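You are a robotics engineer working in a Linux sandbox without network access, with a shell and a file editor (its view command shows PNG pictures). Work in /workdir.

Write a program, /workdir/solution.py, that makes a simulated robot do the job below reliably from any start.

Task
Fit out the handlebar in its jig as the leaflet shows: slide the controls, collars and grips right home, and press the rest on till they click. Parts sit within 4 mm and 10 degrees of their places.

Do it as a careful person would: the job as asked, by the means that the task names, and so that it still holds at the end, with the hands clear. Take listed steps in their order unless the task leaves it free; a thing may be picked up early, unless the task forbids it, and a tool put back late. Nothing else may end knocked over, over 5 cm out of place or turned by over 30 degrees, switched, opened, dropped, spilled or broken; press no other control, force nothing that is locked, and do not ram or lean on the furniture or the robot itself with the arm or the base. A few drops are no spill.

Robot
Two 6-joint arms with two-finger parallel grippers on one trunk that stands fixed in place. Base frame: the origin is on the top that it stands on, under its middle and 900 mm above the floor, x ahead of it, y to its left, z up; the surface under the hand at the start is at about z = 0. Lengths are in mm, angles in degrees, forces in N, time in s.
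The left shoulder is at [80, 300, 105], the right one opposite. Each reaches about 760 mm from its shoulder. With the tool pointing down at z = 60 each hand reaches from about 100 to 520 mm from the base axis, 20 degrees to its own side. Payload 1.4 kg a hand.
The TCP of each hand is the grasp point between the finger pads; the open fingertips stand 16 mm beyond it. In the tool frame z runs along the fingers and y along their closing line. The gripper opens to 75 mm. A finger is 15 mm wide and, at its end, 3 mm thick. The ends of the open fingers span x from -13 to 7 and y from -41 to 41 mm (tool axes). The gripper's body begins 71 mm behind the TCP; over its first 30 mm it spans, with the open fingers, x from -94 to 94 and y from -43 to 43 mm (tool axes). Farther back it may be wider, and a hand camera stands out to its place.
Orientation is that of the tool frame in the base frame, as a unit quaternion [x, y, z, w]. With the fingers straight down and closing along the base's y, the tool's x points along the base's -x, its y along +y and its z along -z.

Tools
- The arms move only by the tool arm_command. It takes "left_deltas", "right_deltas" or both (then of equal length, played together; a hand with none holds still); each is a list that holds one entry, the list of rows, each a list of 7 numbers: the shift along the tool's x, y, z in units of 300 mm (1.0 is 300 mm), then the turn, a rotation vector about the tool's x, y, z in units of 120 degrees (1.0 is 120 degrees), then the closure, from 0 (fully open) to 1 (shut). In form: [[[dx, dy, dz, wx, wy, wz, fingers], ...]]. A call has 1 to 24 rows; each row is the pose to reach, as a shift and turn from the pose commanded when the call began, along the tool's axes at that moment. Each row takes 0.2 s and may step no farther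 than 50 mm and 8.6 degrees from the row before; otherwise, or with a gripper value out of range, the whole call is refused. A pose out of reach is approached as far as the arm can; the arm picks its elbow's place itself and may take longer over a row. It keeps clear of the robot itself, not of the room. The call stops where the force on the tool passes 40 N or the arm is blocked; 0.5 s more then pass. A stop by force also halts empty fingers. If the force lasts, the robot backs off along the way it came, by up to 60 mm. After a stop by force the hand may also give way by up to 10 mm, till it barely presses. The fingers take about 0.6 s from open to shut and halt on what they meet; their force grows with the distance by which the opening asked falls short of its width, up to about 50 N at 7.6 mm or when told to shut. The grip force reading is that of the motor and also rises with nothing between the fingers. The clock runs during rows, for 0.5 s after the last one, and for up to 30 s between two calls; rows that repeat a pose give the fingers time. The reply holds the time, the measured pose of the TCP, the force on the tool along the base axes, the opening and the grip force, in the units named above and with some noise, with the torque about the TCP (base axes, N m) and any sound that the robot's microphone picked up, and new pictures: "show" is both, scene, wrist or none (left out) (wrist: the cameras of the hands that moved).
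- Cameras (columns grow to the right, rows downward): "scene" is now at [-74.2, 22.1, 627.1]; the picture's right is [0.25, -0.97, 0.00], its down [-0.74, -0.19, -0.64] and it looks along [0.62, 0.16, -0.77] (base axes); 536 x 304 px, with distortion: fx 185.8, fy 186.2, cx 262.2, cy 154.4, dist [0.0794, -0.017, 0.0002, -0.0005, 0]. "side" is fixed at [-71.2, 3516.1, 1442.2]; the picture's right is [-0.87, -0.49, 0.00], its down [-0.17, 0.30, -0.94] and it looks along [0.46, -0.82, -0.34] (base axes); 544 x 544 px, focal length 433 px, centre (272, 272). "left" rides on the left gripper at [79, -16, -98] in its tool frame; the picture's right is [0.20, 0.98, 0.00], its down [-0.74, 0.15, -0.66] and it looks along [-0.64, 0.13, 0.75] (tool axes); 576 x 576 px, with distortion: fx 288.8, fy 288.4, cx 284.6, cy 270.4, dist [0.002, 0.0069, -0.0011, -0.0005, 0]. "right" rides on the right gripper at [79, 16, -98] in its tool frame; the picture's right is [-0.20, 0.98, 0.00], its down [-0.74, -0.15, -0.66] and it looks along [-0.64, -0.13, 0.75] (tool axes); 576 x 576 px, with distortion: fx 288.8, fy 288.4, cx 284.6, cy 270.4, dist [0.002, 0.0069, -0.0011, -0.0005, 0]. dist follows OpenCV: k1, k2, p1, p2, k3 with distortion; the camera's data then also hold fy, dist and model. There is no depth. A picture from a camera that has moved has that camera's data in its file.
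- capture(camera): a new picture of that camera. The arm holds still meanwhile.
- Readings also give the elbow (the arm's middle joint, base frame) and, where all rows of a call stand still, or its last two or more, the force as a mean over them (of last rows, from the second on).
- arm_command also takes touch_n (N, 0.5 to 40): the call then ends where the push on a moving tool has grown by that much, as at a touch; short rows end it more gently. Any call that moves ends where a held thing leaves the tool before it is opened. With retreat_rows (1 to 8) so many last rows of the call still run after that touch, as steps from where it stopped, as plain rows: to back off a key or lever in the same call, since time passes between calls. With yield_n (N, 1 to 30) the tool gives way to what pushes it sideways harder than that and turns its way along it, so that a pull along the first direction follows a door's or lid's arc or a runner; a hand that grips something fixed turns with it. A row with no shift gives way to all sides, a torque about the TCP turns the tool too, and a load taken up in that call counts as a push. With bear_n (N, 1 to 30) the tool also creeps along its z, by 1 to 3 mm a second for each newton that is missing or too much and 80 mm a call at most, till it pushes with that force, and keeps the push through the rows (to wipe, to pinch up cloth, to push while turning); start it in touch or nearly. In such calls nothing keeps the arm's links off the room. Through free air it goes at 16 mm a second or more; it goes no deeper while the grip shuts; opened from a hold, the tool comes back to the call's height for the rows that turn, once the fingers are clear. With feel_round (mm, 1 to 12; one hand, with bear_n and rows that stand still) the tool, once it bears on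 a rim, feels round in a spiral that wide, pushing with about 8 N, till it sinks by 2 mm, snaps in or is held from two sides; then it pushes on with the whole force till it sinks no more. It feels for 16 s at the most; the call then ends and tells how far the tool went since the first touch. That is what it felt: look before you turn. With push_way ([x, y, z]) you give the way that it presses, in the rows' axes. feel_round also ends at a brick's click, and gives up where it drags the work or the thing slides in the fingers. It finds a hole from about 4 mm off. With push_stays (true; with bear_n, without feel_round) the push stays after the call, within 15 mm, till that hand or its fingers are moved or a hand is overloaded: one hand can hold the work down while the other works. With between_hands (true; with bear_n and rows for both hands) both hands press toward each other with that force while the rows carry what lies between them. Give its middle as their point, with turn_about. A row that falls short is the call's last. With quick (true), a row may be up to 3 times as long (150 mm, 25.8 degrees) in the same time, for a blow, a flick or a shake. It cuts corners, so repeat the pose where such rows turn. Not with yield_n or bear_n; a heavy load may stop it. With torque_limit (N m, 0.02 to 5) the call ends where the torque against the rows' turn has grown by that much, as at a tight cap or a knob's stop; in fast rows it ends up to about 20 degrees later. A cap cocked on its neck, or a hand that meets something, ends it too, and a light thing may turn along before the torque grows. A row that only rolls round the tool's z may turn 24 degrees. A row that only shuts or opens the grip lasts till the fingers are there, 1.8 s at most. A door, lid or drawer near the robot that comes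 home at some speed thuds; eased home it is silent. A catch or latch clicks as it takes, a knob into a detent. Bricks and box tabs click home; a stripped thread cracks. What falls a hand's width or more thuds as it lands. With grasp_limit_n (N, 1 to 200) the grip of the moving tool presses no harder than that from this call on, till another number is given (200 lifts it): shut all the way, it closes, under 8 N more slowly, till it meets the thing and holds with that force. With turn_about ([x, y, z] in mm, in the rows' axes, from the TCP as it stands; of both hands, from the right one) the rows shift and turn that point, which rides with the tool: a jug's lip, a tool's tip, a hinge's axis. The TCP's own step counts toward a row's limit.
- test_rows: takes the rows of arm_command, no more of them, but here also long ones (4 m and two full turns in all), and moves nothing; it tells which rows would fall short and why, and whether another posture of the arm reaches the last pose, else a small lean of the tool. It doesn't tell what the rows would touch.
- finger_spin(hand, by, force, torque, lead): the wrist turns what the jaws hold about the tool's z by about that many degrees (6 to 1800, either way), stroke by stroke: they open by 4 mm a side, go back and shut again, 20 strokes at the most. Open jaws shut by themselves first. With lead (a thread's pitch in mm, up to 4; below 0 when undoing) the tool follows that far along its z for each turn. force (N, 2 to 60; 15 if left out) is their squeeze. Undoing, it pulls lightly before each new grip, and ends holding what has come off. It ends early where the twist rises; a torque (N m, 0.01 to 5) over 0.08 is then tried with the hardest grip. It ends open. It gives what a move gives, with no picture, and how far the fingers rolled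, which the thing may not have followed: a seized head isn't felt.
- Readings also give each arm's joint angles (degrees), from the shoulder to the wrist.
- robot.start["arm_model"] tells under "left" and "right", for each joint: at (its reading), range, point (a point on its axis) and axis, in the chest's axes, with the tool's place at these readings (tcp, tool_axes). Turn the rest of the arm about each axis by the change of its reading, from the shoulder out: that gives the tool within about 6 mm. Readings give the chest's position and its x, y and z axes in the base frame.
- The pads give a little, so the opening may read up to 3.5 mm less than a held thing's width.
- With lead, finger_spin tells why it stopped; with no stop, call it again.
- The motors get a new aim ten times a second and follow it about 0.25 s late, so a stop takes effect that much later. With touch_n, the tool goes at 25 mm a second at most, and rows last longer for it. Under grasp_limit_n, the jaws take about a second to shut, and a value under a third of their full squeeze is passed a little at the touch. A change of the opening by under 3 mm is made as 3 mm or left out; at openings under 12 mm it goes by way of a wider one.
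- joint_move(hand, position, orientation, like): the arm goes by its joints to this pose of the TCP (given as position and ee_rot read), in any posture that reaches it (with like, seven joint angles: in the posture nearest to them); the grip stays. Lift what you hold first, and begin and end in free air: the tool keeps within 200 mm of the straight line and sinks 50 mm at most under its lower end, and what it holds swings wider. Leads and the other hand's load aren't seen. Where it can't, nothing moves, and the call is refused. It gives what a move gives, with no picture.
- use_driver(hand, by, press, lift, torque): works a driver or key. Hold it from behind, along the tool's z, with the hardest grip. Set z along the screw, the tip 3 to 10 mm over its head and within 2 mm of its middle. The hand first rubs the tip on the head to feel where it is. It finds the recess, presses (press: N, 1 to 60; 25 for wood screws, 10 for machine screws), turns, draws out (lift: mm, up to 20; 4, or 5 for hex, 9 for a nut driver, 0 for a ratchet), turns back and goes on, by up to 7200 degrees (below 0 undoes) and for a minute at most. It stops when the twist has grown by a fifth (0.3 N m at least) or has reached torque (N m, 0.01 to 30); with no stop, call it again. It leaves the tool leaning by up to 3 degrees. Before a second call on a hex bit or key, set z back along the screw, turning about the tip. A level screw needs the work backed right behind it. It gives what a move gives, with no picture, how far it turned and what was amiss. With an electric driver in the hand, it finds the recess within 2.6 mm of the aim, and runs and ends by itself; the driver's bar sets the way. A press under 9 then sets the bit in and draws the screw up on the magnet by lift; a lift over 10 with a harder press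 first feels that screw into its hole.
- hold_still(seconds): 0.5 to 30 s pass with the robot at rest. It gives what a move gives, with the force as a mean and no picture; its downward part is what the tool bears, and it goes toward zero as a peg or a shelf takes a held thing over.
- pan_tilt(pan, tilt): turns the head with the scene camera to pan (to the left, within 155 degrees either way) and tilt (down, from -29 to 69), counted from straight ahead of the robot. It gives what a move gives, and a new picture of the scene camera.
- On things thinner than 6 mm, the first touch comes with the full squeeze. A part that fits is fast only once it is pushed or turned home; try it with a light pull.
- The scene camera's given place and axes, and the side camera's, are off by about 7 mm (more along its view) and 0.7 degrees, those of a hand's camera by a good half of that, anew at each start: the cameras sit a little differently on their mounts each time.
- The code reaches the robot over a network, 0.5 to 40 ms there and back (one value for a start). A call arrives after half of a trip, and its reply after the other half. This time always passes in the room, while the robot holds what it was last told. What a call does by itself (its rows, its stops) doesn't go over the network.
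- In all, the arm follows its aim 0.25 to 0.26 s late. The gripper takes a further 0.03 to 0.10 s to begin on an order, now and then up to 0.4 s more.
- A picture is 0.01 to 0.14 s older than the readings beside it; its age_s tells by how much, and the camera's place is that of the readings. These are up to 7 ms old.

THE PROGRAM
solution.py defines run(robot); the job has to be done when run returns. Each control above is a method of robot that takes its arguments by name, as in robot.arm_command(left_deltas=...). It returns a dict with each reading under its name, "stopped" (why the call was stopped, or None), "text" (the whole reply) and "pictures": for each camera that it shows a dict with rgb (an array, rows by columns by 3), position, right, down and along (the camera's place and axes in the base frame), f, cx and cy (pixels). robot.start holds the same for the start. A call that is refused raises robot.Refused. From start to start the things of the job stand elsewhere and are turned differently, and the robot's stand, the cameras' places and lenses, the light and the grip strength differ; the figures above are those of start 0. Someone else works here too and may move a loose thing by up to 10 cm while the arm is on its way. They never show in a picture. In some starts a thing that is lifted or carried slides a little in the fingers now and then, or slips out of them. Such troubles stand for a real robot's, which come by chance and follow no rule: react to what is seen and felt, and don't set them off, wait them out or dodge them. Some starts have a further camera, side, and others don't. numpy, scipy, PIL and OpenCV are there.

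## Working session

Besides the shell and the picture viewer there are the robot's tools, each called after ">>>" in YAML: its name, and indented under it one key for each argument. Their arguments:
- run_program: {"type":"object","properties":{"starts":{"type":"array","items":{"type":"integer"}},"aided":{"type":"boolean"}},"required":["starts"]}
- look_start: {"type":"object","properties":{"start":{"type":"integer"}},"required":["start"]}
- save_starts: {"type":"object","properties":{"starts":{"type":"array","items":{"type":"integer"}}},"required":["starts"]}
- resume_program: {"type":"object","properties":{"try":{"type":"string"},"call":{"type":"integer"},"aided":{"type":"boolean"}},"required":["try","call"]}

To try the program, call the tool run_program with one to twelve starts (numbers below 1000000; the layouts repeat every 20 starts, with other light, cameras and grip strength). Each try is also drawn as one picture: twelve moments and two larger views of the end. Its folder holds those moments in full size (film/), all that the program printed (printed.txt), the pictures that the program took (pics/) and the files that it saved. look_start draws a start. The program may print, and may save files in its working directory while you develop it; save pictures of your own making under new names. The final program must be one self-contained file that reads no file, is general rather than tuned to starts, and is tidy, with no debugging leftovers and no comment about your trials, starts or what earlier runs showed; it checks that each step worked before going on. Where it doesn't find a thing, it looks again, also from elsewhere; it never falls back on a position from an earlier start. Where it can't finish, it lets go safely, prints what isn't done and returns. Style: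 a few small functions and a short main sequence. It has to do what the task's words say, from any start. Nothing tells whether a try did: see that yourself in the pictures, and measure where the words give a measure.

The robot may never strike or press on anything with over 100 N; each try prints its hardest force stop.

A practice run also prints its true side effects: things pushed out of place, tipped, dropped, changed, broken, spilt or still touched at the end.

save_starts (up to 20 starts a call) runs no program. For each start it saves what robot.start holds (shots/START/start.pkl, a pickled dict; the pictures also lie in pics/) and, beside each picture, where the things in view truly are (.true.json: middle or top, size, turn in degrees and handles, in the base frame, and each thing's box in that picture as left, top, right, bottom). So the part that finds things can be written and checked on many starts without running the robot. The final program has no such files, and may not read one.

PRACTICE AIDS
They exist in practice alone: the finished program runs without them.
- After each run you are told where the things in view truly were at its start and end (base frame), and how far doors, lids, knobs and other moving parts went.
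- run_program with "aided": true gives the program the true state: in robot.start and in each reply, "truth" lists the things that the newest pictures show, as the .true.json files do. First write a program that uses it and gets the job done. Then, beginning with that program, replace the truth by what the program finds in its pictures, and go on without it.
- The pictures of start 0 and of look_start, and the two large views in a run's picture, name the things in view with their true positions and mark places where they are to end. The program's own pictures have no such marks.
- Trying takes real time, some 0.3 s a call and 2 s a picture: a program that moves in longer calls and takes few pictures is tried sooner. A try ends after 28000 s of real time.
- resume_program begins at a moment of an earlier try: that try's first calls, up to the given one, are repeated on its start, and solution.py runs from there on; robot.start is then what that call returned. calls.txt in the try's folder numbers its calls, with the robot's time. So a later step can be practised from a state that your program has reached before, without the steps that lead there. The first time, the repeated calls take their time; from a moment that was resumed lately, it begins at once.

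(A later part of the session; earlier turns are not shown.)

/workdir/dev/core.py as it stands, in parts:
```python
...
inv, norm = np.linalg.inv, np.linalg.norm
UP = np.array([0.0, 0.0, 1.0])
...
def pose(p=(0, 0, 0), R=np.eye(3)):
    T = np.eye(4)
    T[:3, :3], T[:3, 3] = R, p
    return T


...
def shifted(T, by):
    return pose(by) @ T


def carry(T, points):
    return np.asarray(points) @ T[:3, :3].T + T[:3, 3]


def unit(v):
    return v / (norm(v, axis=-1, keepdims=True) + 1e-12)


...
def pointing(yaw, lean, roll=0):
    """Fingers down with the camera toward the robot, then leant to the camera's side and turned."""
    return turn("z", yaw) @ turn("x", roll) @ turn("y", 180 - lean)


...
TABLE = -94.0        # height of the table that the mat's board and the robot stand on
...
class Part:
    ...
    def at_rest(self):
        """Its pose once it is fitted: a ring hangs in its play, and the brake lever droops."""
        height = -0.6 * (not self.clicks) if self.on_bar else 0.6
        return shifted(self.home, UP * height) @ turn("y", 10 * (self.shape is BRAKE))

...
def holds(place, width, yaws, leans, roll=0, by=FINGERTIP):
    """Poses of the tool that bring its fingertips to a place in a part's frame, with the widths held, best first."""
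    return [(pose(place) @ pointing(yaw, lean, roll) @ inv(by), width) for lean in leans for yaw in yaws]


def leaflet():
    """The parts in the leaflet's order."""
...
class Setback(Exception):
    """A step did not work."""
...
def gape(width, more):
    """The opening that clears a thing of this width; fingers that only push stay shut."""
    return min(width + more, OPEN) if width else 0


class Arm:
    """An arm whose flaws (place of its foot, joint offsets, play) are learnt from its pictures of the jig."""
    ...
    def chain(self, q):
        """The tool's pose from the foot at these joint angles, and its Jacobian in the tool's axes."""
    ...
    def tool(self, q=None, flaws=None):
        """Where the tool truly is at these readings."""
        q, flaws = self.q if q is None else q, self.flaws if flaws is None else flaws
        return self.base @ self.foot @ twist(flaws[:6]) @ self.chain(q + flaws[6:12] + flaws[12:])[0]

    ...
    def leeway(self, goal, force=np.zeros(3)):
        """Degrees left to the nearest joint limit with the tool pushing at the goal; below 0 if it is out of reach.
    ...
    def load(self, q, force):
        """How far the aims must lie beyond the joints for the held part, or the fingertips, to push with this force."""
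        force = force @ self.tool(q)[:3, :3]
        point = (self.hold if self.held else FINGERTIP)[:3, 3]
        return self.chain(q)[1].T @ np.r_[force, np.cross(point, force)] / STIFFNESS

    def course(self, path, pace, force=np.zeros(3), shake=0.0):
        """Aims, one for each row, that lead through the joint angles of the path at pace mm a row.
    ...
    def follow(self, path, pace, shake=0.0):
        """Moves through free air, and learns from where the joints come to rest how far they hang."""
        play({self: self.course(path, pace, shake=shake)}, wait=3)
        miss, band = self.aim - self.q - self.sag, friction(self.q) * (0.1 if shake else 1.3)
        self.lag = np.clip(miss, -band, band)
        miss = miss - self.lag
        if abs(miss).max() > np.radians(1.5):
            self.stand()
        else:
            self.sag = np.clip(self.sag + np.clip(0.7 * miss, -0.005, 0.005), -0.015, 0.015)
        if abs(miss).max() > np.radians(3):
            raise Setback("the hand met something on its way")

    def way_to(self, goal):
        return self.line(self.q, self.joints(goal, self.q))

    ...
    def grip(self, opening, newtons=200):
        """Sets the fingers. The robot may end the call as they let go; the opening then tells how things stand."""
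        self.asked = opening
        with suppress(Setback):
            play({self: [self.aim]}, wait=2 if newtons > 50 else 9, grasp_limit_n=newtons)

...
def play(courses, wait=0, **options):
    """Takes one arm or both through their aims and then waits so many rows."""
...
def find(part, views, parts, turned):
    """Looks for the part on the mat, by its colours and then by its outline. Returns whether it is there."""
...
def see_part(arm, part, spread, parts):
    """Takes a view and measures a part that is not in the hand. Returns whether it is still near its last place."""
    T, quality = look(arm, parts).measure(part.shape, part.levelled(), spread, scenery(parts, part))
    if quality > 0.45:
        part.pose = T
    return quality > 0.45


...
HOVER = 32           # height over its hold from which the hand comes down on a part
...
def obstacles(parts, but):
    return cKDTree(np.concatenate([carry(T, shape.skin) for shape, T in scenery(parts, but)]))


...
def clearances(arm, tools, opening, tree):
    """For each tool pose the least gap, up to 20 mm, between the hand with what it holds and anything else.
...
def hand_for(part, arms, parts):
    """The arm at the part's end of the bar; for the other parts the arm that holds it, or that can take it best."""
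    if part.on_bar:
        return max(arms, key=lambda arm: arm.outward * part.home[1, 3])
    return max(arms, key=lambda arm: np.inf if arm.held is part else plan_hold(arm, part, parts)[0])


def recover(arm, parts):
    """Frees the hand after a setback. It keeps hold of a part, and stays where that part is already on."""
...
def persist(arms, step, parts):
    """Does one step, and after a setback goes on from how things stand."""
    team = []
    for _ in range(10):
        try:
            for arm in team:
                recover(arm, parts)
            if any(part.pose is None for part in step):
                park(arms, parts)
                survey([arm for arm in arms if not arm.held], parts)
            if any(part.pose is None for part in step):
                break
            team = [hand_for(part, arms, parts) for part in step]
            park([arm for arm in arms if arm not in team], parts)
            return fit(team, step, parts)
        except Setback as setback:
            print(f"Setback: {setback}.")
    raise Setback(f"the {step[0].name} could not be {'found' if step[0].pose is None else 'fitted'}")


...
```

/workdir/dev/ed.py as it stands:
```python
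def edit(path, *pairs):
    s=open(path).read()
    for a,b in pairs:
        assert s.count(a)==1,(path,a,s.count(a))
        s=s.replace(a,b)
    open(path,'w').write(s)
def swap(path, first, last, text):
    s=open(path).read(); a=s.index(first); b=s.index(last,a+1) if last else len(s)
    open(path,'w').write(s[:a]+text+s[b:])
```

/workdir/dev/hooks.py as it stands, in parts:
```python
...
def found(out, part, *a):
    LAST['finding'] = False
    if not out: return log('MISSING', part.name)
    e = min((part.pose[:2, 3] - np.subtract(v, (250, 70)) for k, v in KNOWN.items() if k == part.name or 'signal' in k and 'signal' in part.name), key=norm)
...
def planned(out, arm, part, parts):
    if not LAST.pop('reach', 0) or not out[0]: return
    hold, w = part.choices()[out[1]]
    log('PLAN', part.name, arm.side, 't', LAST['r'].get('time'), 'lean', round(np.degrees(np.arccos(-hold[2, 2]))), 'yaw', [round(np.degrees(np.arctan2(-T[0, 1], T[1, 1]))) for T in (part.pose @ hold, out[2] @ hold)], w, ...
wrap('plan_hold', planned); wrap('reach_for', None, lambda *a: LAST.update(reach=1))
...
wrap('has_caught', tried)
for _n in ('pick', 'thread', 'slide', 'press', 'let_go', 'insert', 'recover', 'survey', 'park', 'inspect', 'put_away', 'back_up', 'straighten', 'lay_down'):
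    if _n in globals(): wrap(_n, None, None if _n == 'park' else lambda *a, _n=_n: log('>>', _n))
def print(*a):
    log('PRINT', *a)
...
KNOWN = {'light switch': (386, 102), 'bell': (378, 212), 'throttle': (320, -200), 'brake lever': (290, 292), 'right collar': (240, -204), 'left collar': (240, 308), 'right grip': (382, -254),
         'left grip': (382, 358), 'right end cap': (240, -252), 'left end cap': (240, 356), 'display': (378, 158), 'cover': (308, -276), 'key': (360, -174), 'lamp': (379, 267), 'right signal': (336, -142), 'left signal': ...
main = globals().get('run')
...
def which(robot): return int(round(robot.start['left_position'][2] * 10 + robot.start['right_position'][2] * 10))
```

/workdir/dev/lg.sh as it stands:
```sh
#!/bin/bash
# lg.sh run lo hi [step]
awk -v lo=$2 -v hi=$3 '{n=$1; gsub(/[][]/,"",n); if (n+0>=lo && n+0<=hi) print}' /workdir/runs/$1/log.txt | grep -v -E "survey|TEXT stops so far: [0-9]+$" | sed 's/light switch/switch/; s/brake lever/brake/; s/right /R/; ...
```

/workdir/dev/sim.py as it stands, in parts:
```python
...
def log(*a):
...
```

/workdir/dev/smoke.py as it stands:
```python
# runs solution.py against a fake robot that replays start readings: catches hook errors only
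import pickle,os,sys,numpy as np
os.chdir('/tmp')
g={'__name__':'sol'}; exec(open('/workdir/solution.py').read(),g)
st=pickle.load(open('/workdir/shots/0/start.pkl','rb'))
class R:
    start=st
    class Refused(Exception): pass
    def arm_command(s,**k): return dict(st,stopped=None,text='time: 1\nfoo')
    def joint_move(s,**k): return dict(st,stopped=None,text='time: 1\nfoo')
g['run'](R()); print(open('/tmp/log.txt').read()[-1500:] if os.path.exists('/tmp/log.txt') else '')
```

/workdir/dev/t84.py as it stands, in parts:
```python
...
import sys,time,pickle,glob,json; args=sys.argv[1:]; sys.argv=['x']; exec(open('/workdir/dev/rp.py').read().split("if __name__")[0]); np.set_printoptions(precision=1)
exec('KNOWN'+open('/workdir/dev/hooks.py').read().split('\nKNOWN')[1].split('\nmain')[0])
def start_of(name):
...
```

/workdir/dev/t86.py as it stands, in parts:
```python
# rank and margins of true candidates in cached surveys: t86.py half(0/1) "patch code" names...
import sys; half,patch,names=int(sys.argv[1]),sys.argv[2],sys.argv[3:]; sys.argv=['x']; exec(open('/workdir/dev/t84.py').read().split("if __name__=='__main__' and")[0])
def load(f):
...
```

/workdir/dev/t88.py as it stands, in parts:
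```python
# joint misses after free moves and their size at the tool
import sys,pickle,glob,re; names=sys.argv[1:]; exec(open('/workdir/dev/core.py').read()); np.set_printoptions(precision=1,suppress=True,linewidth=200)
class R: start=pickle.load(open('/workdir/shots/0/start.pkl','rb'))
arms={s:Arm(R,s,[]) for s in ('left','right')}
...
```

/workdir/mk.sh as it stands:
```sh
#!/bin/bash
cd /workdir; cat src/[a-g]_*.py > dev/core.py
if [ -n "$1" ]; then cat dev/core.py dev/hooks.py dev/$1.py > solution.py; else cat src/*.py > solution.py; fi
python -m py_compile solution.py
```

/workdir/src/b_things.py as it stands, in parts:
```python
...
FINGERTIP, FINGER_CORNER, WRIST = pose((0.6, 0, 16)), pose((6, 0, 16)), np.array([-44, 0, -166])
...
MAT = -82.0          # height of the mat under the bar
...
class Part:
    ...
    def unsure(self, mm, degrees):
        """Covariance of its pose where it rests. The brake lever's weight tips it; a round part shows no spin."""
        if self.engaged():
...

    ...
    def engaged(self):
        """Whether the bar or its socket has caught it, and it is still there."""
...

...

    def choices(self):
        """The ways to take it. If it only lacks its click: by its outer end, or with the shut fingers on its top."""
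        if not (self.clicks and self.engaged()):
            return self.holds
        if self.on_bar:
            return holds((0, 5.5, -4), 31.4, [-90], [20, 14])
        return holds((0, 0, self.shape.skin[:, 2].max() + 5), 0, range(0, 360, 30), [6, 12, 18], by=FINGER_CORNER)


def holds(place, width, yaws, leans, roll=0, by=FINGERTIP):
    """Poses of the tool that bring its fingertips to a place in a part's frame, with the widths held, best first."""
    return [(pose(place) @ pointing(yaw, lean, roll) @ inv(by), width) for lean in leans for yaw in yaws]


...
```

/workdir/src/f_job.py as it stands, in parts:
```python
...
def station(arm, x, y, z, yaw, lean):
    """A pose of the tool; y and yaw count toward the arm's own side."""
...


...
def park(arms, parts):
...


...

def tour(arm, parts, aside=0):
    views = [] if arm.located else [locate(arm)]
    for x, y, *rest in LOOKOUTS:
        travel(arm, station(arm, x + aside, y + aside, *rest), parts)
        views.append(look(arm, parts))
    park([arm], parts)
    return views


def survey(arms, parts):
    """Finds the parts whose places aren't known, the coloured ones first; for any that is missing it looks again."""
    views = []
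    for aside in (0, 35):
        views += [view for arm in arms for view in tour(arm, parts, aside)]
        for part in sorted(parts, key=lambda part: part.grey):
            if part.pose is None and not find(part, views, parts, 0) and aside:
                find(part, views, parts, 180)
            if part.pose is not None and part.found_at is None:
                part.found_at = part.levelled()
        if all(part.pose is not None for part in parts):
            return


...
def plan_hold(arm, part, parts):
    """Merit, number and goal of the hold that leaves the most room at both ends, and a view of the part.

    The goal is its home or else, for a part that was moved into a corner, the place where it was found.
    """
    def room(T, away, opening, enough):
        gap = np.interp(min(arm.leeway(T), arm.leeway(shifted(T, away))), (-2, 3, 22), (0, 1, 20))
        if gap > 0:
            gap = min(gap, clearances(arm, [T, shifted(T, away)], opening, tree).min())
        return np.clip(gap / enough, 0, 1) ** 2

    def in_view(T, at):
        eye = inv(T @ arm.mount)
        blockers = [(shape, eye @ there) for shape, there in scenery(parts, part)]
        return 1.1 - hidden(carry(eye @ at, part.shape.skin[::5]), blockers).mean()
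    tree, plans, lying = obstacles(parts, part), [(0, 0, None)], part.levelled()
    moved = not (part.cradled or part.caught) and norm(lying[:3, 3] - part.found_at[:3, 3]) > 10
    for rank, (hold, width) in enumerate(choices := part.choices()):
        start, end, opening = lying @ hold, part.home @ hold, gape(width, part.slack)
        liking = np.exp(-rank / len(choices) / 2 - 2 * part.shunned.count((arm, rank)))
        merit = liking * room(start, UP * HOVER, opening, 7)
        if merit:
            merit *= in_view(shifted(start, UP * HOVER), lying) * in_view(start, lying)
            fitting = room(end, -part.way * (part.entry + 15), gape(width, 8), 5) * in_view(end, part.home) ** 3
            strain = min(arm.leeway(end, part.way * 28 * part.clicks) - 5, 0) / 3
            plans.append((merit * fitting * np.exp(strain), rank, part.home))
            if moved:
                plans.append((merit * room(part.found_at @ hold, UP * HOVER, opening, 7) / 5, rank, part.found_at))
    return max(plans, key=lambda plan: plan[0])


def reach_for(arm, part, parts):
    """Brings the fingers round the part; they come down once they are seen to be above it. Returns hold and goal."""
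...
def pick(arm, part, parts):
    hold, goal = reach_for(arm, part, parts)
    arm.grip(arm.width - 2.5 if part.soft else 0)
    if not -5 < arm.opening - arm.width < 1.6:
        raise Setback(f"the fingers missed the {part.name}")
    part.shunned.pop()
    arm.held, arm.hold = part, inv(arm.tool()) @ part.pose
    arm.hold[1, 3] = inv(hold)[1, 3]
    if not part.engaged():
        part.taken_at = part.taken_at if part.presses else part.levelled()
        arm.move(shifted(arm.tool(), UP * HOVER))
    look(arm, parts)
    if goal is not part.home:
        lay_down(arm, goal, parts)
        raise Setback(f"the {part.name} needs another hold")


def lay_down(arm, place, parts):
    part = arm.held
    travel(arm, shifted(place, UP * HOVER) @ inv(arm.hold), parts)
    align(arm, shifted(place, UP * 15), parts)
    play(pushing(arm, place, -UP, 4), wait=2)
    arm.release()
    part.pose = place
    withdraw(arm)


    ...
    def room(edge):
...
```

```bash
cd /workdir && cat > /tmp/e5.py <<'EOF'
exec(open('/workdir/dev/ed.py').read())
edit('src/d_arm.py',
('''        if abs(miss).max() > np.radians(3):
''','''        if abs(miss).max() > np.radians(3) and norm(self.chain(self.q)[1][:3] @ miss) > 12:
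'''))
EOF
python /tmp/e5.py; ./mk.sh full; export OMP_NUM_THREADS=1 OPENBLAS_NUM_THREADS=1
cat > dev/t89.py <<'EOF'
# map of the best hold's gaps for a moved loose part:  t89.py name half
import pickle,sys; ARGS=sys.argv[1:]; exec(open('/workdir/dev/core.py').read()); np.set_printoptions(precision=0,suppress=True,linewidth=200)
exec('KNOWN'+open('/workdir/dev/hooks.py').read().split('\nKNOWN')[1].split('\nmain')[0])
class R: start=pickle.load(open('/workdir/shots/0/start.pkl','rb'))
arms={s:Arm(R,s,[]) for s in('left','right')}
for a in arms.values(): a.base=pose((-250,-70,TABLE))
def scene(name):
    parts=leaflet(); k=[p.name for p in parts].index(name)
    for i,p in enumerate(parts):
        p.found_at=pose(np.r_[np.subtract(KNOWN[p.name],(250,70)),0],p.home[:3,:3])@p.lying; p.pose=p.at_rest() if i<k else p.found_at; p.fitted=i<k
    return parts,parts[k]
def free(part,T,parts):
    P=carry(T,part.shape.skin)[:,:2]; O=np.concatenate([carry(o.found_at,o.shape.skin)[:,:2] for o in parts if o is not part])
    return cKDTree(O).query(P)[0].min()>2 and abs(P).max(1).min()>32 and P[:,0].max()<176
def gap(arm,T,op,tree):
    g=min(arm.leeway(T),arm.leeway(shifted(T,UP*HOVER)))-2
    return min(g,clearances(arm,[T,shifted(T,UP*HOVER)],op,tree).min()) if g>0 else 0
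if __name__=='__main__' and ARGS:
    parts,part=scene(ARGS[0]); tree=obstacles(parts,part); c=part.found_at[:3,3]
    print('    ',' '.join('%4d'%(c[1]+dy) for dy in range(100,-101,-20)))
    for dx in range(40,-101,-14):
        row=[]
        for dy in range(100,-101,-20):
            T=shifted(part.found_at,(dx,dy,0))
            if np.hypot(dx,dy)>103 or not free(part,T,parts): row.append('   .'); continue
            g=[(gap(a,T@h,gape(w,12),tree),s) for s,a in arms.items() for h,w in part.holds[::1+part.round*2]]; b=max(g); row.append('%3d%s'%(max(b[0],0),b[1][0]))
        print('%4d'%(c[0]+dx),' '.join(row),flush=True)
EOF
(python dev/t89.py display > /tmp/o0 & python dev/t89.py key > /tmp/o1;  wait; python dev/t89.py cover >> /tmp/o1); cat /tmp/o0 /tmp/o1
```

```text
      188  168  148  128  108   88   68   48   28    8  -12
 168    .    .    .    .    .    .    .    .    .    .    .
 154    .    .    .    .    .    .    .    .    .    .    .
 140    .    .    .    .    .   0r   0r    .    .    .   0r
 126    .    .    .    .    .   7l   5l    .    .    .   0r
 112    .    .    .    .    .   6l   4l    .    .    .   0r
  98    .    .    .    .    .   0l   0l    .    .    .    .
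  84    .    .    .    .   2l   0l   0l   0l   0l   0l    .
  70    .  10l  10l  10l   2l   0l   0l   0l   0l   0l    .
  56    .    .   0l   4l   3l   0l   0l    .    .    .    .
  42    .    .    .   0l   0l   0r   0r    .    .    .    .
  28    .    .    .    .   0l   0r   0r    .    .    .    .
     -144 -164 -184 -204 -224 -244 -264 -284 -304 -324 -344
 150    .   0r   0r    .    .   0r   0r    .    .    .    .
 136    .   5r   5r    .    .   6r   6r    .    .    .    .
 122  11r  11r  11r    .   4r  11r  11r    .    .    .    .
 108  11r  11r  11r   5r   3r  11r  11r    .    .    .    .
  94  11r  11r  11r    .    .  11r    .  11r  11r    .    .
  80    .  11r  11r    .    .  11r    .    .  11r    .    .
  66    .  11r   8r   6r   4r  11r    .    .  11r    .    .
  52    .   0r   0r   2r   7r  11r    .    .  11r    .    .
  38    .    .   0r   0r   0r  10r    .    .  11r    .    .
  24    .    .    .   0r   0r   1r  11r  11r    .    .    .
  10    .    .    .    .   0r   2r    .    .    .    .    .
     -246 -266 -286 -306 -326 -346 -366 -386 -406 -426 -446
  98    .    .    .    .    .    .    .    .   8r   8r    .
  84    .    .    .    .    .    .    .    .   8r   8r    .
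  70    .    .    .    .   8r   8r   8r   8r   8r   8r   8r
  56    .    .    .    .   8r   8r   8r   8r   8r   8r   8r
  42    .    .    .    .   8r   8r   8r   8r   8r   8r   8r
  28    .    .    .    .    .    .   8r   8r   8r   8r    .
  14    .    .    .    .    .    .   8r   8r   8r   8r    .
   0    .    .    .    .    .    .   8r   8r   8r   8r    .
 -14    .    .    .    .   8r    .   8r   8r   8r    .    .
 -28    .    .    .    .    .    .   8r   8r    .    .    .
 -42    .    .    .    .    .    .   8r    .    .    .    .
```

```bash
cd /workdir && export OMP_NUM_THREADS=1 OPENBLAS_NUM_THREADS=1
cat > dev/t90.py <<'EOF'
# where the shut fingertips can get: t90.py name z x0,x1,dx y0,y1,dy
import sys; A=sys.argv[1:]; sys.argv=['x']; exec(open('/workdir/dev/t89.py').read())
parts,part=scene(A[0]); tree=obstacles(parts,part); z=float(A[1]); ys=range(*eval(A[3]))
O=[(yaw,lean,roll) for yaw in range(-120,121,30) for lean in (-20,0,20,40,55) for roll in (-30,-15,0,15,30)]
print('    ',' '.join('%16d'%y for y in ys))
for x in range(*eval(A[2])):
    row=[]
    for y in ys:
        Ts=[pose((x,y,MAT+z))@pointing(*o)@inv(FINGERTIP) for o in O]; best=(0,'',(0,0,0))
        for s,a in arms.items():
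            g=clearances(a,Ts,0,tree)
            for i in np.argsort(-g):
                if g[i]<=best[0]: break
                best=max(best,(min(g[i],a.leeway(Ts[i])-2),s[0],O[i]))
        row.append('%16s'%('%d%s %d/%d/%d'%(best[0],best[1],*best[2])))
    print('%4d'%x,' '.join(row),flush=True)
EOF
(python dev/t90.py display 15 165,20,-15 150,-11,-20 > /tmp/o0 & python dev/t90.py key 15 165,-10,-20 -140,-241,-20 > /tmp/o1;  wait); cat /tmp/o0 /tmp/o1
```

```text
                  150              130              110               90               70               50               30               10              -10
 165    13l -90/20/30     14l 90/0/-30     12l 90/0/-30    12l -60/40/15     9l -60/40/15    8l 90/-20/-30      5l -90/0/15      5l -90/0/15       6l 0/40/30
 150    14l -90/20/15     15l 90/0/-15    14l -90/20/15    12l -90/20/15    6l 90/-20/-15    6l 90/-20/-15      3l 60/0/-30    0r 120/20/-15    0r 120/20/-15
 135    14l -90/20/15     15l 90/0/-15    14l -90/20/15    12l -90/40/15   12l 90/-20/-15   11l 90/-20/-15       6l -90/0/0       7l -90/0/0       8l -90/0/0
 120     12l -90/20/0     13l -90/20/0     14l -90/20/0     14l -90/20/0     14l -90/20/0     12l -90/20/0     8l -120/20/0     8l -120/20/0      8r 120/20/0
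 105       10l 90/0/0       13l 90/0/0    13l -120/20/0    12l -120/20/0      4l 90/-20/0      4l -90/40/0      1l 30/0/-30        1l 60/0/0       1l -60/0/0
  90     10l 30/0/-15    10l -120/20/0    11l -120/20/0       10l 60/0/0        9l 60/0/0         2l 0/0/0     2l -90/0/-15     3l -90/0/-15     3l -90/0/-15
  75        12l 0/0/0      15l 0/0/-30      11l 0/0/-15      12l 0/0/-15      10l 0/0/-15       6l 0/0/-30      0l 60/-20/0    0l -90/20/-15    0l -90/20/-15
  60       8l 90/0/15    7l -90/20/-15    5l -90/20/-15    10l -30/0/-15       5l 90/0/15       1l 0/0/-30       0l 0/0/-30     0l -60/0/-15     0l -90/0/-15
  45     3l 90/-20/30       0l 60/0/15       0l 60/0/15     0l -30/0/-15     0l -30/0/-15   0l -120/20/-15     0l -30/0/-30   0l -120/20/-15     0r 120/20/15
  30     0l 60/-20/15       0l 90/0/15    0l -90/20/-30       0l 90/0/30       0l 90/0/30     0l -30/0/-30          0 0/0/0          0 0/0/0          0 0/0/0
                 -140             -160             -180             -200             -220             -240
 165    13r 90/20/-30    13r 90/20/-30     14r 90/0/-30  12r 120/-20/-15    11r 60/40/-15    13r 90/20/-30
 145    15r 120/0/-15    15r 120/0/-15     15r 90/0/-30     1l -90/40/15    1r 120/20/-15    12r 30/40/-15
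 125      14r 90/20/0      15r 120/0/0     15r 90/0/-15     5l -90/40/30     4l -30/40/30    14r 90/20/-15
 105     14r 120/20/0       15r 90/0/0     15r 90/0/-15      9r -60/20/0      8r 90/40/15     14r -60/20/0
  85      15r -60/0/0     15l 30/0/-15       15r 90/0/0      1l -90/40/0      1r 60/55/30      14r 0/20/15
  65      15r -30/0/0      15r -30/0/0      15l 0/0/-30    11l -120/40/0   10r -90/-20/30      15r -60/0/0
  45        15r 0/0/0        15r 0/0/0      15l 0/0/-30      15l 0/0/-30      15r -30/0/0      15r 0/0/-15
  25      11r 60/0/30      10r 60/0/30     9l -30/0/-30    12r -30/-20/0  13r -60/-20/-15      15r -60/0/0
   5       5r 0/-20/0       5r 0/-20/0       5r 0/-20/0      6r 90/55/30  13r -90/-20/-15     13r -60/0/30
```

```bash
cd /workdir && cat > /tmp/e6.py <<'EOF'
exec(open('/workdir/dev/ed.py').read())
swap('src/b_things.py','    def choices(self):','def holds(place','''    def astray(self):
        """Whether it lies loose, away from where it was first found."""
        return not (self.cradled or self.caught) and norm(self.pose[:3, 3] - self.found_at[:3, 3]) > 10

    def choices(self):
        """The ways to take it, or to set the shut fingers on it: to drag it, or to give it the click that it lacks."""
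        (x, y, top), yaws = self.shape.skin.max(0) * (0.7, 0.7, 1) + (-3, -3, 5), range(0, 360, 30)
        if self.astray():
            return self.holds + [hold for a in (x, -x) for b in (y, -y) for roll in range(-30, 31, 15)
                                 for hold in holds((a, b, top), 0, yaws, [0, 20], roll)]
        if not (self.clicks and self.engaged()):
            return self.holds
        if self.on_bar:
            return holds((0, 5.5, -4), 31.4, [-90], [20, 14])
        return holds((0, 0, top), 0, yaws, [6, 12, 18], by=FINGER_CORNER)


''')
edit('src/f_job.py',
('''def tour(arm, parts, aside=0):
''','''def tour(arm, parts, ahead, aside):
'''),
('station(arm, x + aside, y + aside, *rest)','station(arm, x + ahead, y + aside, *rest)'),
('''    for aside in (0, 35):
        views += [view for arm in arms for view in tour(arm, parts, aside)]
''','''    for ahead, aside in ((0, 0), (35, 35), (80, 0)):
        views += [view for arm in arms for view in tour(arm, parts, ahead, aside)]
'''),
('''and not find(part, views, parts, 0) and aside:''','''and not find(part, views, parts, 0) and ahead:'''),
('''    The goal is its home or else, for a part that was moved into a corner, the place where it was found.
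''','''    The goal is its home. A part that was moved into a corner is carried or dragged back toward where it was found.
'''),
('''    moved = not (part.cradled or part.caught) and norm(lying[:3, 3] - part.found_at[:3, 3]) > 10
''',''),
('''        if merit:
            merit *= in_view(shifted(start, UP * HOVER), lying) * in_view(start, lying)
            fitting''','''        merit = merit and merit * in_view(shifted(start, UP * HOVER), lying) * in_view(start, lying)
        if merit and (width or part.caught):
            fitting'''),
('''            if moved:
                plans.append((merit * room(part.found_at @ hold, UP * HOVER, opening, 7) / 5, rank, part.found_at))
''','''        if merit and part.astray():
            for share in [1] if width else [0.3, 0.6, 1]:
                goal = part.found_at if width else shifted(lying, share * (part.found_at - lying)[:3, 3])
                merit *= room(goal @ hold, UP * HOVER, opening, 7)
                plans.append((merit * share / (5 if width else 8), rank, goal))
'''),
('''    hold, goal = reach_for(arm, part, parts)
    arm.grip(''','''    hold, goal = reach_for(arm, part, parts)
    if not arm.width:
        drag(arm, part, hold, goal)
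        raise Setback(f"the {part.name} had to be drawn out first")
    arm.grip('''),
('''def lay_down(''','''def drag(arm, part, hold, goal):
    """Draws a loose part toward the goal under the shut fingertips."""
    start, way = shifted(part.pose @ hold, -6 * UP), (goal - part.pose)[:3, 3] * (1, 1, 0)
    play({arm: arm.course(arm.way_to(start), 2, -4 * UP)}, wait=1)
    play({arm: arm.course(arm.way_to(shifted(start, way)), 4, 2 * unit(way) - 4 * UP)}, wait=2)
    part.pose = shifted(part.pose, (arm.tool() - start)[:3, 3] * (1, 1, 0))


def lay_down('''))
edit('src/g_main.py',('for _ in range(10):','for _ in range(12):'))
edit('dev/hooks.py',("'straighten', 'lay_down')","'straighten', 'lay_down', 'drag')"),
("'' if out[2] is part.home else 'RELAY')","'' if out[2] is part.home else 'RELAY %s -> %s tip %s'%(part.pose[:2,3],out[2][:2,3],(hold@FINGERTIP)[:2,3]))"))
EOF
python /tmp/e6.py; ./mk.sh full; awk 'length>120' dev/core.py; export OMP_NUM_THREADS=1 OPENBLAS_NUM_THREADS=1
cat > dev/t91.py <<'EOF'
# chain of plans for a moved part: t91.py name "x,y" ...
import sys,time; A=sys.argv[1:]; sys.argv=['x']; exec(open('/workdir/dev/t89.py').read())
for xy in A[1:]:
    parts,part=scene(A[0]); x,y=eval(xy); part.pose=pose((x,y,0))@part.lying; s=xy; t0=time.time()
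    for _ in range(5):
        (m,rank,goal),side=max(((plan_hold(a,part,parts),sd) for sd,a in arms.items()),key=lambda p:p[0][0])
        if not m: s+=' NONE'; break
        h,w=part.choices()[rank]; T=part.pose@h
        s+=' | %s m%.3f w%d yaw%d z%s'%(side[0],m,w,np.degrees(np.arctan2(-T[0,1],T[1,1])),np.round(-T[:2,2]*60))+(' home' if goal is part.home else ' tip%s ->%s'%((h@FINGERTIP)[:2,3],goal[:2,3]))
        if goal is part.home: break
        part.pose=goal
    print(s,'t%.0f'%(time.time()-t0),flush=True)
EOF
(python dev/t91.py display 79,75 57,67 71,108 98,88 84,48 56,128 142,93 > /tmp/o0 & python dev/t91.py display 42,108 70,150 84,28 112,68 > /tmp/o1; python dev/t91.py key 52,-164 24,-204 150,-244 38,-224 >> /tmp/o1;  wait); cat /tmp/o0 /tmp/o1
```

```text
79,75 | l m0.061 w0 yaw90 z[-0. -0.] tip[14. 11.] ->[108.  83.] | l m0.111 w0 yaw90 z[-0. -0.] tip[-14.  11.] ->[128.  88.] | l m0.686 w49 yaw-90 z[-0. 25.] home t20
57,67 | l m0.001 w0 yaw59 z[-0. -0.] tip[14. 11.] ->[78. 73.] | l m0.050 w0 yaw90 z[-0. -0.] tip[14. 11.] ->[108.  82.] | l m0.111 w0 yaw90 z[-0. -0.] tip[-14.  11.] ->[128.  88.] | l m0.686 w49 yaw-90 z[-0. 25.] home t32
71,108 | l m0.084 w0 yaw90 z[-0. -0.] tip[14. 11.] ->[105.  96.] | l m0.111 w0 yaw90 z[-0. -0.] tip[-14.  11.] ->[128.  88.] | l m0.686 w49 yaw-90 z[-0. 25.] home t23
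98,88 | l m0.111 w0 yaw90 z[-0. -0.] tip[-14.  11.] ->[128.  88.] | l m0.686 w49 yaw-90 z[-0. 25.] home t11
84,48 | l m0.001 w0 yaw-90 z[ 0. 21.] tip[14. 11.] ->[110.  72.] | l m0.095 w0 yaw90 z[-16.  -0.] tip[14. 11.] ->[128.  88.] | l m0.686 w49 yaw-90 z[-0. 25.] home t21
56,128 | l m0.033 w0 yaw-59 z[ 2. 25.] tip[14. 11.] ->[ 78. 116.] | l m0.170 w39 yaw0 z[-0. -0.] home t21
142,93 | l m0.144 w0 yaw90 z[-16.  -0.] tip[14. 11.] ->[128.  88.] | l m0.686 w49 yaw-90 z[-0. 25.] home t10
42,108 | l m0.002 w0 yaw-90 z[15. 21.] tip[14. 11.] ->[ 68. 102.] | l m0.080 w0 yaw90 z[-0. -0.] tip[14. 11.] ->[104.  94.] | l m0.111 w0 yaw90 z[-0. -0.] tip[-14.  11.] ->[128.  88.] | l m0.686 w49 yaw-90 z[-0. 25.] home t31
70,150 | l m0.084 w0 yaw90 z[-0. -0.] tip[14. 11.] ->[105. 113.] | l m0.140 w0 yaw-120 z[0. 0.] tip[14. 11.] ->[128.  88.] | l m0.686 w49 yaw-90 z[-0. 25.] home t24
84,28 | l m0.000 w0 yaw-90 z[ 0. 21.] tip[ 14. -11.] ->[110.  64.] | l m0.123 w0 yaw-90 z[-15.  21.] tip[14. 11.] ->[128.  88.] | l m0.686 w49 yaw-90 z[-0. 25.] home t23
112,68 | l m0.135 w0 yaw-90 z[-15.  21.] tip[14. 11.] ->[128.  88.] | l m0.686 w49 yaw-90 z[-0. 25.] home t10
52,-164 | l m0.071 w13 yaw0 z[-16.  -0.] home t14
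24,-204 | r m0.039 w0 yaw59 z[ 14. -32.] tip[2. 2.] ->[  50. -216.] | r m0.129 w0 yaw0 z[-21. -28.] tip[2. 2.] ->[ 110. -244.] | r m0.572 w13 yaw14 z[-24.  -7.] home t24
150,-244 | l m0.140 w0 yaw29 z[-32.  14.] tip[2. 2.] ->[ 110. -244.] | r m0.572 w13 yaw14 z[-24.  -7.] home t13
38,-224 | r m0.129 w0 yaw-30 z[-15. -26.] tip[2. 2.] ->[ 110. -244.] | r m0.572 w13 yaw14 z[-24.  -7.] home t13
```

```bash
cd /workdir && cat > dev/mv.py <<'EOF'
# full job, but before the display (and before the key) the robot itself drags that part to a bad place and forgets it
_persist = persist
BAD = {'display': [(79, 75), (62, 72), (71, 108), (95, 85), (58, 125), (143, 93), (50, 105), (70, 150)], 'key': [(50, -164), (28, -204), (152, -244), (35, -224), (45, -185)]}
def persist(arms, step, parts):
    part = step[0]
    if part.name in BAD and not part.tries:
        places = BAD[part.name]; keep = part.found_at, part.holds
        part.found_at, part.holds = pose((*places[NUMBER[0] % len(places)], 0)) @ part.lying, []
        log('PRINT placing', part.name, part.found_at[:2, 3])
        for _ in range(3):
            if part.pose is None or not part.astray(): break
            arm = hand_for(part, arms, parts); park([a for a in arms if a is not arm], parts)
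            try: pick(arm, part, parts)
            except Setback as e: log('PRINT placing:', e)
            recover(arm, parts)
        park(arms, parts)
        part.found_at, part.holds = keep; part.pose, part.shunned = part.found_at, []
        log('PRINT placed')
    return _persist(arms, step, parts)
NUMBER = [0]
def experiment(robot):
    NUMBER[0] = which(robot); main(robot)
EOF
./mk.sh mv; export OMP_NUM_THREADS=1 OPENBLAS_NUM_THREADS=1; python dev/smoke.py | tail -1 | cut -c1-100; timeout 500 python dev/sim.py mv 3 2>&1 | tail -28 | cut -c1-150
```

```text
t41 n24 PLAN light switch right t None lean 20 yaw [90, 90] 39.8 merit 0.04 
t91 n51 PLAN bell left t None lean 15 yaw [-90, -90] 37.2 merit 0.56 
t136 n78 PLAN throttle right t None lean 38 yaw [90, 90] 51.4 merit 0.71 
t181 n104 PLAN brake lever left t None lean 36 yaw [-90, -90] 58.2 merit 0.00 
t227 n130 PLAN right collar right t None lean 20 yaw [90, 90] 31.4 merit 0.44 
t268 n155 PLAN left collar left t None lean 30 yaw [-90, -90] 31.4 merit 0.07 
t309 n180 PLAN right grip right t None lean 20 yaw [90, 90] 32.6 merit 0.56 
t351 n204 PLAN left grip left t None lean 20 yaw [-90, -90] 32.6 merit 0.56 
t389 n227 PLAN right end cap right t None lean 18 yaw [90, 90] 31.4 merit 1.50 
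t415 n241 PLAN left end cap left t None lean 13 yaw [-90, -90] 31.4 merit 1.18 
t481 n278 PLAN display left t None lean 25 yaw [-120, -120] 0 merit 0.04 RELAY [128.  88.] -> [108.2  83.2] tip [14.3 10.9]
t494 n284 SETBACK in pick the display had to be drawn out first
t497 n286 PLAN display left t None lean 0 yaw [90, 90] 0 merit 0.09 RELAY [108.2  83.2] -> [80.5 76.5] tip [14.3 10.9]
t516 n293 SETBACK in pick the display had to be drawn out first
t519 n295 PLAN display left t None lean 15 yaw [90, 90] 0 merit 0.03 RELAY [80.5 76.5] -> [74.9 75.1] tip [-14.3  10.9]
t530 n301 SETBACK in pick the display had to be drawn out first
t538 n304 PLAN display left t None lean 25 yaw [-90, -90] 49.6 merit 0.69 
t593 n331 PLAN cover right t None lean 20 yaw [0, 0] 53.8 merit 0.69 
t643 n357 PLAN key right t None lean 36 yaw [120, 120] 0 merit 0.15 RELAY [ 110. -244.] -> [ 152. -244.] tip [1.9 1.9]
t664 n364 SETBACK in pick the key had to be drawn out first
t672 n367 PLAN key right t None lean 25 yaw [15, 15] 13.6 merit 0.57 
t730 n395 PLAN lamp left t None lean 20 yaw [-90, -90] 32 merit 0.50 
t783 n422 PLAN right signal right t None lean 10 yaw [75, 75] 19.2 merit 1.34 
t840 n450 PLAN left signal left t None lean 30 yaw [-75, -75] 19.2 merit 0.96 
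All parts are fitted.
sim s 924.6 calls 493 cpu 94.86113166809082
```

```bash
cd /workdir && cat > dev/mv0.py <<'EOF'
# short: drags display and key away and back
def experiment(robot):
    parts = leaflet(); arms = [Arm(robot, side, parts) for side in ("right", "left")]; arms[0].other, arms[1].other = arms[::-1]
    survey(arms, parts); n = which(robot)
    for name, places in (('display', [(85, 90), (80, 120)]), ('key', [(60, -244), (110, -180), (150, -244)])):
        part = next(p for p in parts if p.name == name); keep = part.found_at; part.holds = []
        for target in (pose((*places[n % len(places)], 0)) @ part.lying, keep):
            part.found_at = target
            for _ in range(2):
                if part.pose is None or not part.astray(): break
                arm = hand_for(part, arms, parts); park([a for a in arms if a is not arm], parts)
                try: pick(arm, part, parts)
                except Setback as e: log('PRINT', e)
                recover(arm, parts)
                if part.pose is not None: see_part(arm, part, part.unsure(7, 10), parts)
    park(arms, parts)
EOF
./mk.sh mv0
```

```text
(no output)
```

>>> run_program:
  starts: [85,90,92]
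  aided: true

```text
start 85: the program ran to its end; ended at 223 s after 63 calls; force stops 0; side effects: none; picture: runs/024_start85/film.png
truly, at the start (base frame, mm): brass bell middle [374.0, 212.0, 42.0], turned -90.0 degrees; hand brake lever middle [309.0, 340.0, 33.0], turned -90.0 degrees; light switch middle [381.0, 102.0, 35.0], turned -90.0 degrees; thumb throttle middle [310.0, -200.0, 33.0], turned -90.0 degrees; grip collar middle [240.0, 308.0, 28.0], turned 162.0 degrees; ribbed grip middle [382.0, 358.0, 28.0], turned 180.0 degrees; grip collar middle [240.0, -204.0, 28.0], turned -5.0 degrees; ribbed grip middle [382.0, -254.0, 28.0], turned -180.0 degrees; bar end cap middle [240.0, 356.0, 28.0], turned 174.0 degrees; bar end cap middle [240.0, -252.0, 28.0], turned 174.0 degrees; speed display middle [378.0, 158.0, 19.0], turned -90.0 degrees; display cover middle [308.0, -276.0, 21.0], turned -90.0 degrees; power key middle [360.0, -174.0, 20.0], turned -90.0 degrees; front lamp middle [379.0, 267.0, 32.0], turned -90.0 degrees; turn signal middle [336.0, -142.0, 24.0], turned -90.0 degrees; turn signal middle [388.0, -142.0, 24.0], turned -90.0 degrees
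truly, at the end (base frame, mm): brass bell middle [374.0, 212.0, 42.0], turned -90.0 degrees; hand brake lever middle [309.0, 339.0, 34.0], turned -89.0 degrees; light switch middle [381.0, 102.0, 35.0], turned -90.0 degrees; thumb throttle middle [310.0, -200.0, 33.0], turned -90.0 degrees; grip collar middle [240.0, 308.0, 28.0], turned 168.0 degrees; ribbed grip middle [382.0, 358.0, 28.0], turned 180.0 degrees; grip collar middle [240.0, -204.0, 28.0], turned -6.0 degrees; ribbed grip middle [382.0, -254.0, 28.0], turned -180.0 degrees; bar end cap middle [240.0, 356.0, 28.0], turned 174.0 degrees; bar end cap middle [240.0, -252.0, 28.0], turned 174.0 degrees; speed display middle [369.0, 158.0, 19.0], turned -88.0 degrees; display cover middle [308.0, -276.0, 21.0], turned -90.0 degrees; power key middle [357.0, -161.0, 19.0], turned -151.0 degrees; front lamp middle [378.0, 267.0, 32.0], turned -90.0 degrees; turn signal middle [336.0, -142.0, 24.0], turned -90.0 degrees; turn signal middle [388.0, -142.0, 24.0], turned -90.0 degrees

start 90: the program ran to its end; ended at 242 s after 65 calls; force stops 0; side effects: none; picture: runs/024_start90/film.png
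truly, at the start (base frame, mm): brass bell middle [374.0, 212.0, 42.0], turned -90.0 degrees; hand brake lever middle [309.0, 340.0, 33.0], turned -90.0 degrees; light switch middle [381.0, 102.0, 35.0], turned -90.0 degrees; thumb throttle middle [310.0, -200.0, 33.0], turned -90.0 degrees; grip collar middle [240.0, 308.0, 28.0], turned 162.0 degrees; ribbed grip middle [382.0, 358.0, 28.0], turned 180.0 degrees; grip collar middle [240.0, -204.0, 28.0], turned -5.0 degrees; ribbed grip middle [382.0, -254.0, 28.0], turned -180.0 degrees; bar end cap middle [240.0, 356.0, 28.0], turned 174.0 degrees; bar end cap middle [240.0, -252.0, 28.0], turned 174.0 degrees; speed display middle [378.0, 158.0, 19.0], turned -90.0 degrees; display cover middle [308.0, -276.0, 21.0], turned -90.0 degrees; power key middle [360.0, -174.0, 20.0], turned -90.0 degrees; front lamp middle [379.0, 267.0, 32.0], turned -90.0 degrees; turn signal middle [336.0, -142.0, 24.0], turned -90.0 degrees; turn signal middle [388.0, -142.0, 24.0], turned -90.0 degrees
truly, at the end (base frame, mm): brass bell middle [374.0, 212.0, 42.0], turned -90.0 degrees; hand brake lever middle [309.0, 340.0, 33.0], turned -90.0 degrees; light switch middle [381.0, 102.0, 35.0], turned -90.0 degrees; thumb throttle middle [310.0, -200.0, 33.0], turned -90.0 degrees; grip collar middle [240.0, 308.0, 28.0], turned 168.0 degrees; ribbed grip middle [382.0, 358.0, 28.0], turned 180.0 degrees; grip collar middle [240.0, -204.0, 28.0], turned -6.0 degrees; ribbed grip middle [382.0, -254.0, 28.0], turned -180.0 degrees; bar end cap middle [240.0, 356.0, 28.0], turned 174.0 degrees; bar end cap middle [240.0, -252.0, 28.0], turned 174.0 degrees; speed display middle [377.0, 159.0, 19.0], turned -90.0 degrees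; display cover middle [308.0, -276.0, 21.0], turned -90.0 degrees; power key middle [355.0, -158.0, 19.0], turned 47.0 degrees; front lamp middle [378.0, 267.0, 32.0], turned -90.0 degrees; turn signal middle [336.0, -142.0, 24.0], turned -90.0 degrees; turn signal middle [388.0, -142.0, 24.0], turned -90.0 degrees

start 92: the program ran to its end; ended at 333 s after 81 calls; force stops 0; side effects: none; picture: runs/024_start92/film.png
truly, at the start (base frame, mm): brass bell middle [374.0, 212.0, 42.0], turned -90.0 degrees; hand brake lever middle [309.0, 340.0, 33.0], turned -90.0 degrees; light switch middle [381.0, 102.0, 35.0], turned -90.0 degrees; thumb throttle middle [310.0, -200.0, 33.0], turned -90.0 degrees; grip collar middle [240.0, 308.0, 28.0], turned 162.0 degrees; ribbed grip middle [382.0, 358.0, 28.0], turned 180.0 degrees; grip collar middle [240.0, -204.0, 28.0], turned -5.0 degrees; ribbed grip middle [382.0, -254.0, 28.0], turned -180.0 degrees; bar end cap middle [240.0, 356.0, 28.0], turned 174.0 degrees; bar end cap middle [240.0, -252.0, 28.0], turned 174.0 degrees; speed display middle [378.0, 158.0, 19.0], turned -90.0 degrees; display cover middle [308.0, -276.0, 21.0], turned -90.0 degrees; power key middle [360.0, -174.0, 20.0], turned -90.0 degrees; front lamp middle [379.0, 267.0, 32.0], turned -90.0 degrees; turn signal middle [336.0, -142.0, 24.0], turned -90.0 degrees; turn signal middle [388.0, -142.0, 24.0], turned -90.0 degrees
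truly, at the end (base frame, mm): brass bell middle [374.0, 212.0, 42.0], turned -90.0 degrees; hand brake lever middle [309.0, 340.0, 33.0], turned -90.0 degrees; light switch middle [381.0, 102.0, 35.0], turned -90.0 degrees; thumb throttle middle [310.0, -200.0, 33.0], turned -90.0 degrees; grip collar middle [240.0, 308.0, 28.0], turned 168.0 degrees; ribbed grip middle [382.0, 358.0, 28.0], turned 180.0 degrees; grip collar middle [240.0, -204.0, 28.0], turned -6.0 degrees; ribbed grip middle [382.0, -254.0, 28.0], turned -180.0 degrees; bar end cap middle [240.0, 356.0, 28.0], turned 174.0 degrees; bar end cap middle [240.0, -252.0, 28.0], turned 174.0 degrees; speed display middle [378.0, 158.0, 19.0], turned -90.0 degrees; display cover middle [308.0, -276.0, 21.0], turned -90.0 degrees; power key middle [361.0, -173.0, 20.0], turned -65.0 degrees; front lamp middle [378.0, 267.0, 32.0], turned -90.0 degrees; turn signal middle [336.0, -142.0, 24.0], turned -90.0 degrees; turn signal middle [388.0, -142.0, 24.0], turned -90.0 degrees
```

```bash
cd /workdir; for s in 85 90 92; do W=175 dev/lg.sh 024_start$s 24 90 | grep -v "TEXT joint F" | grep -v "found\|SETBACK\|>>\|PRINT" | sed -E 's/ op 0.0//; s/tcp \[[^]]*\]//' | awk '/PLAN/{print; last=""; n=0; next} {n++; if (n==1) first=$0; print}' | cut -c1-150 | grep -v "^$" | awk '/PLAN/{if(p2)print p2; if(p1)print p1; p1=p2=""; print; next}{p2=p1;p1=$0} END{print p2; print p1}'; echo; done
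```

```text
[24] PLAN display Lt 47.0 lean 20 [-121, -121] 0 merit 0.03 RELAY [125.5 87.9] -> [85. 90.] tip [-14.3 10.9]
[28] seen display q 69 rel [121.3 89.3 -94.9 0.3 0.4 -0.8]  f [-0.3 0.1 2.1] d [0.7 -1.3 1. ] -90 t 0
[34] UNSEEN display q j95 28 rel [66.5 93.5 -94.9 0.3 0.4 -0.8]  f [-0.2 0. -1.1] d [46.4 -5.4 1. ] -88 t 0
[34] PLAN display Lt 97.9 lean 0 [-61, -61] 0 merit 0.14 RELAY [72.5 93.5] -> [85. 90.] tip [14.3 10.9]
[36] UNSEEN display q j66 16 rel [66.5 93.5 -93.6 0. 0. -0.8]  f [-2.8 1.7 -1.3] d [46.5 -5.5 -0.3] -88 t 0
[39] PLAN key Lt 124.4 lean 30 [30, 30] 0 merit 0.15 RELAY [109.4 -243.7] -> [110. -180.] tip [1.9 1.9]
[48] seen key q 94 rel [150.6 -246.9 -92.4 0. -0.1 0. ]  f [0. -1. 0.3] d [-0.6 2.9 -0.6] -90 t 0
[56] UNSEEN key q 6 rel [142.9 -175.5 -92.4 0. -0.1 0. ]  f [0.2 0.2 -2.2] d [4.2 -55.5 -1.6] -151 t 90
[57] PLAN key Rt 203.9 lean 15 [60, 60] 0 merit 0.15 RELAY [102.9 -175.5] -> [109.4 -243.7] tip [1.9 1.9]
[59] UNSEEN key q 13 rel [142.9 -175.5 -92.3 0. 0. 0. ]  f [-1.5 -2.6 -0.9] d [4.1 -55.5 -1.7] -151 t 90
[63] END cpu 119.087229142 time 222.7

[24] PLAN display Lt 47.0 lean 0 [90, 90] 0 merit 0.10 RELAY [125.9 88.1] -> [80. 120.] tip [-14.3 -10.9]
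[28] seen display q j57 j58 76 rel [125.9 87.4 -93.2 -0.1 -0. 0.2]  f [-0.4 -0.2 1.6] d [-3.9 0.6 -0.7] -90 t 0
[34] UNSEEN display q j73 4 rel [54.4 126.4 -93.2 -0.1 -0. 0.2]  f [-0.4 -0.5 -2.2] d [66.6 -37.4 -0.7] -90 t 0
[34] PLAN display Lt 99.9 lean 20 [-120, -120] 0 merit 0.12 RELAY [60.4 126.4] -> [80. 120.] tip [14.3 -10.9]
[37] UNSEEN display q j91 6 rel [54.4 126.4 -93.6 0. 0. 0.2]  f [-3.3 -0.1 -0.7] d [66.6 -37.4 -0.3] -90 t 0
[41] PLAN key Rt 152.3 lean 0 [75, 90] 0 merit 0.13 RELAY [108.1 -244.2] -> [60. -244.] tip [1.9 1.9]
[50] seen key q 97 rel [150.2 -245.4 -92.4 0.1 -0. 0. ]  f [1.6 0.7 -0.7] d [-0.2 1.4 -0.6] -90 t 0
[56] seen key q 60 rel [83.3 -267.1 -92.5 0. -0. -0. ]  f [-0.3 0.8 -1.9] d [61.7 39.1 -1.5] 47 t 90
[57] PLAN key Lt 216.8 lean 30 [0, 0] 0 merit 0.00 RELAY [43.3 -267.1] -> [60. -244.] tip [-1.9 1.9]
[61] UNSEEN key q 0 rel [86.3 -272.1 -92.3 -0. -0. 0. ]  f [-3.1 4.7 -0.4] d [58.7 44.1 -1.7] 47 t 90
[65] END cpu 126.529882782 time 241.6

[24] PLAN display Lt 46.9 lean 0 [91, 91] 0 merit 0.09 RELAY [125.8 88.7] -> [80. 120.] tip [-14.3 -10.9]
[31] seen display q j70 79 rel [121.9 88. -94.1 -0.3 0.1 -0.5]  f [4.1 -2.7 1.2] d [0.1 -0. 0.2] -90 t 0
[37] UNSEEN display q j64 j63 23 rel [56.5 125.1 -94.1 -0.3 0.1 -0.5]  f [-1.1 -0.3 -2.2] d [65.5 -37.2 0.2] -90 t 0
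[37] PLAN display Lt 105.3 lean 20 [-120, -120] 0 merit 0.12 RELAY [62.5 125.1] -> [80. 120.] tip [14.3 -10.9]
[40] UNSEEN display q j90 11 rel [56.5 125.1 -93.6 0. 0. -0.5]  f [0.4 0. 0.6] d [65.5 -37.1 -0.3] -90 t 0
[44] PLAN key Rt 157.2 lean 0 [90, 90] 0 merit 0.13 RELAY [108.9 -243.4] -> [60. -244.] tip [1.9 1.9]
[53] seen key q 91 rel [146.6 -247.8 -92.5 0.1 -0. -0. ]  f [0.9 0.6 0. ] d [3.4 3.8 -0.5] -90 t 0
[59] seen key q 52 rel [98.9 -259.8 -92.4 0. -0. 0. ]  f [-0.1 1.2 -1.5] d [52.1 16.8 -0.6] -65 t 0
[60] PLAN key Lt 221.5 lean 30 [0, 0] 0 merit 0.01 RELAY [58.9 -259.8] -> [60. -244.] tip [1.9 1.9]
[62] seen key q j95 50 rel [86.6 -272.9 -92.3 0. -0. 0. ]  f [2. -1.8 0.6] d [64.4 29.9 -0.7] -65 t 0
[66] UNSEEN key q j97 0 rel [86.6 -272.9 -92.3 0. -0. 0. ]  f [-5.4 4. -2.7] d [64.4 29.9 -0.7] -65 t 0
[67] PLAN key Rt 261.5 lean 15 [90, 90] 0 merit 0.00 RELAY [46.6 -272.9] -> [65.3 -264.1] tip [1.9 1.9]
[69] seen key q 65 rel [101.1 -273.3 -92.3 0. 0. 0. ]  f [-2.7 -1.2 -0.8] d [49.9 30.3 -0.7] -65 t 0
[73] seen key q j67 64 rel [119.4 -273. -92.3 0. 0.1 -0. ]  f [-1.7 0. -2. ] d [31.6 30. -0.7] -65 t 0
[73] PLAN key Rt 284.1 lean 15 [-90, -90] 0 merit 0.00 RELAY [79.4 -273. ] -> [97.1 -255.3] tip [1.9 -1.9]
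[80] UNSEEN key q 41 rel [112.7 -262.1 -92.3 -0. 0. -0. ]  f [0.2 1.1 -1. ] d [38.3 19.1 -0.7] -65 t 0
[81] END cpu 190.539494876 time 333.3
```

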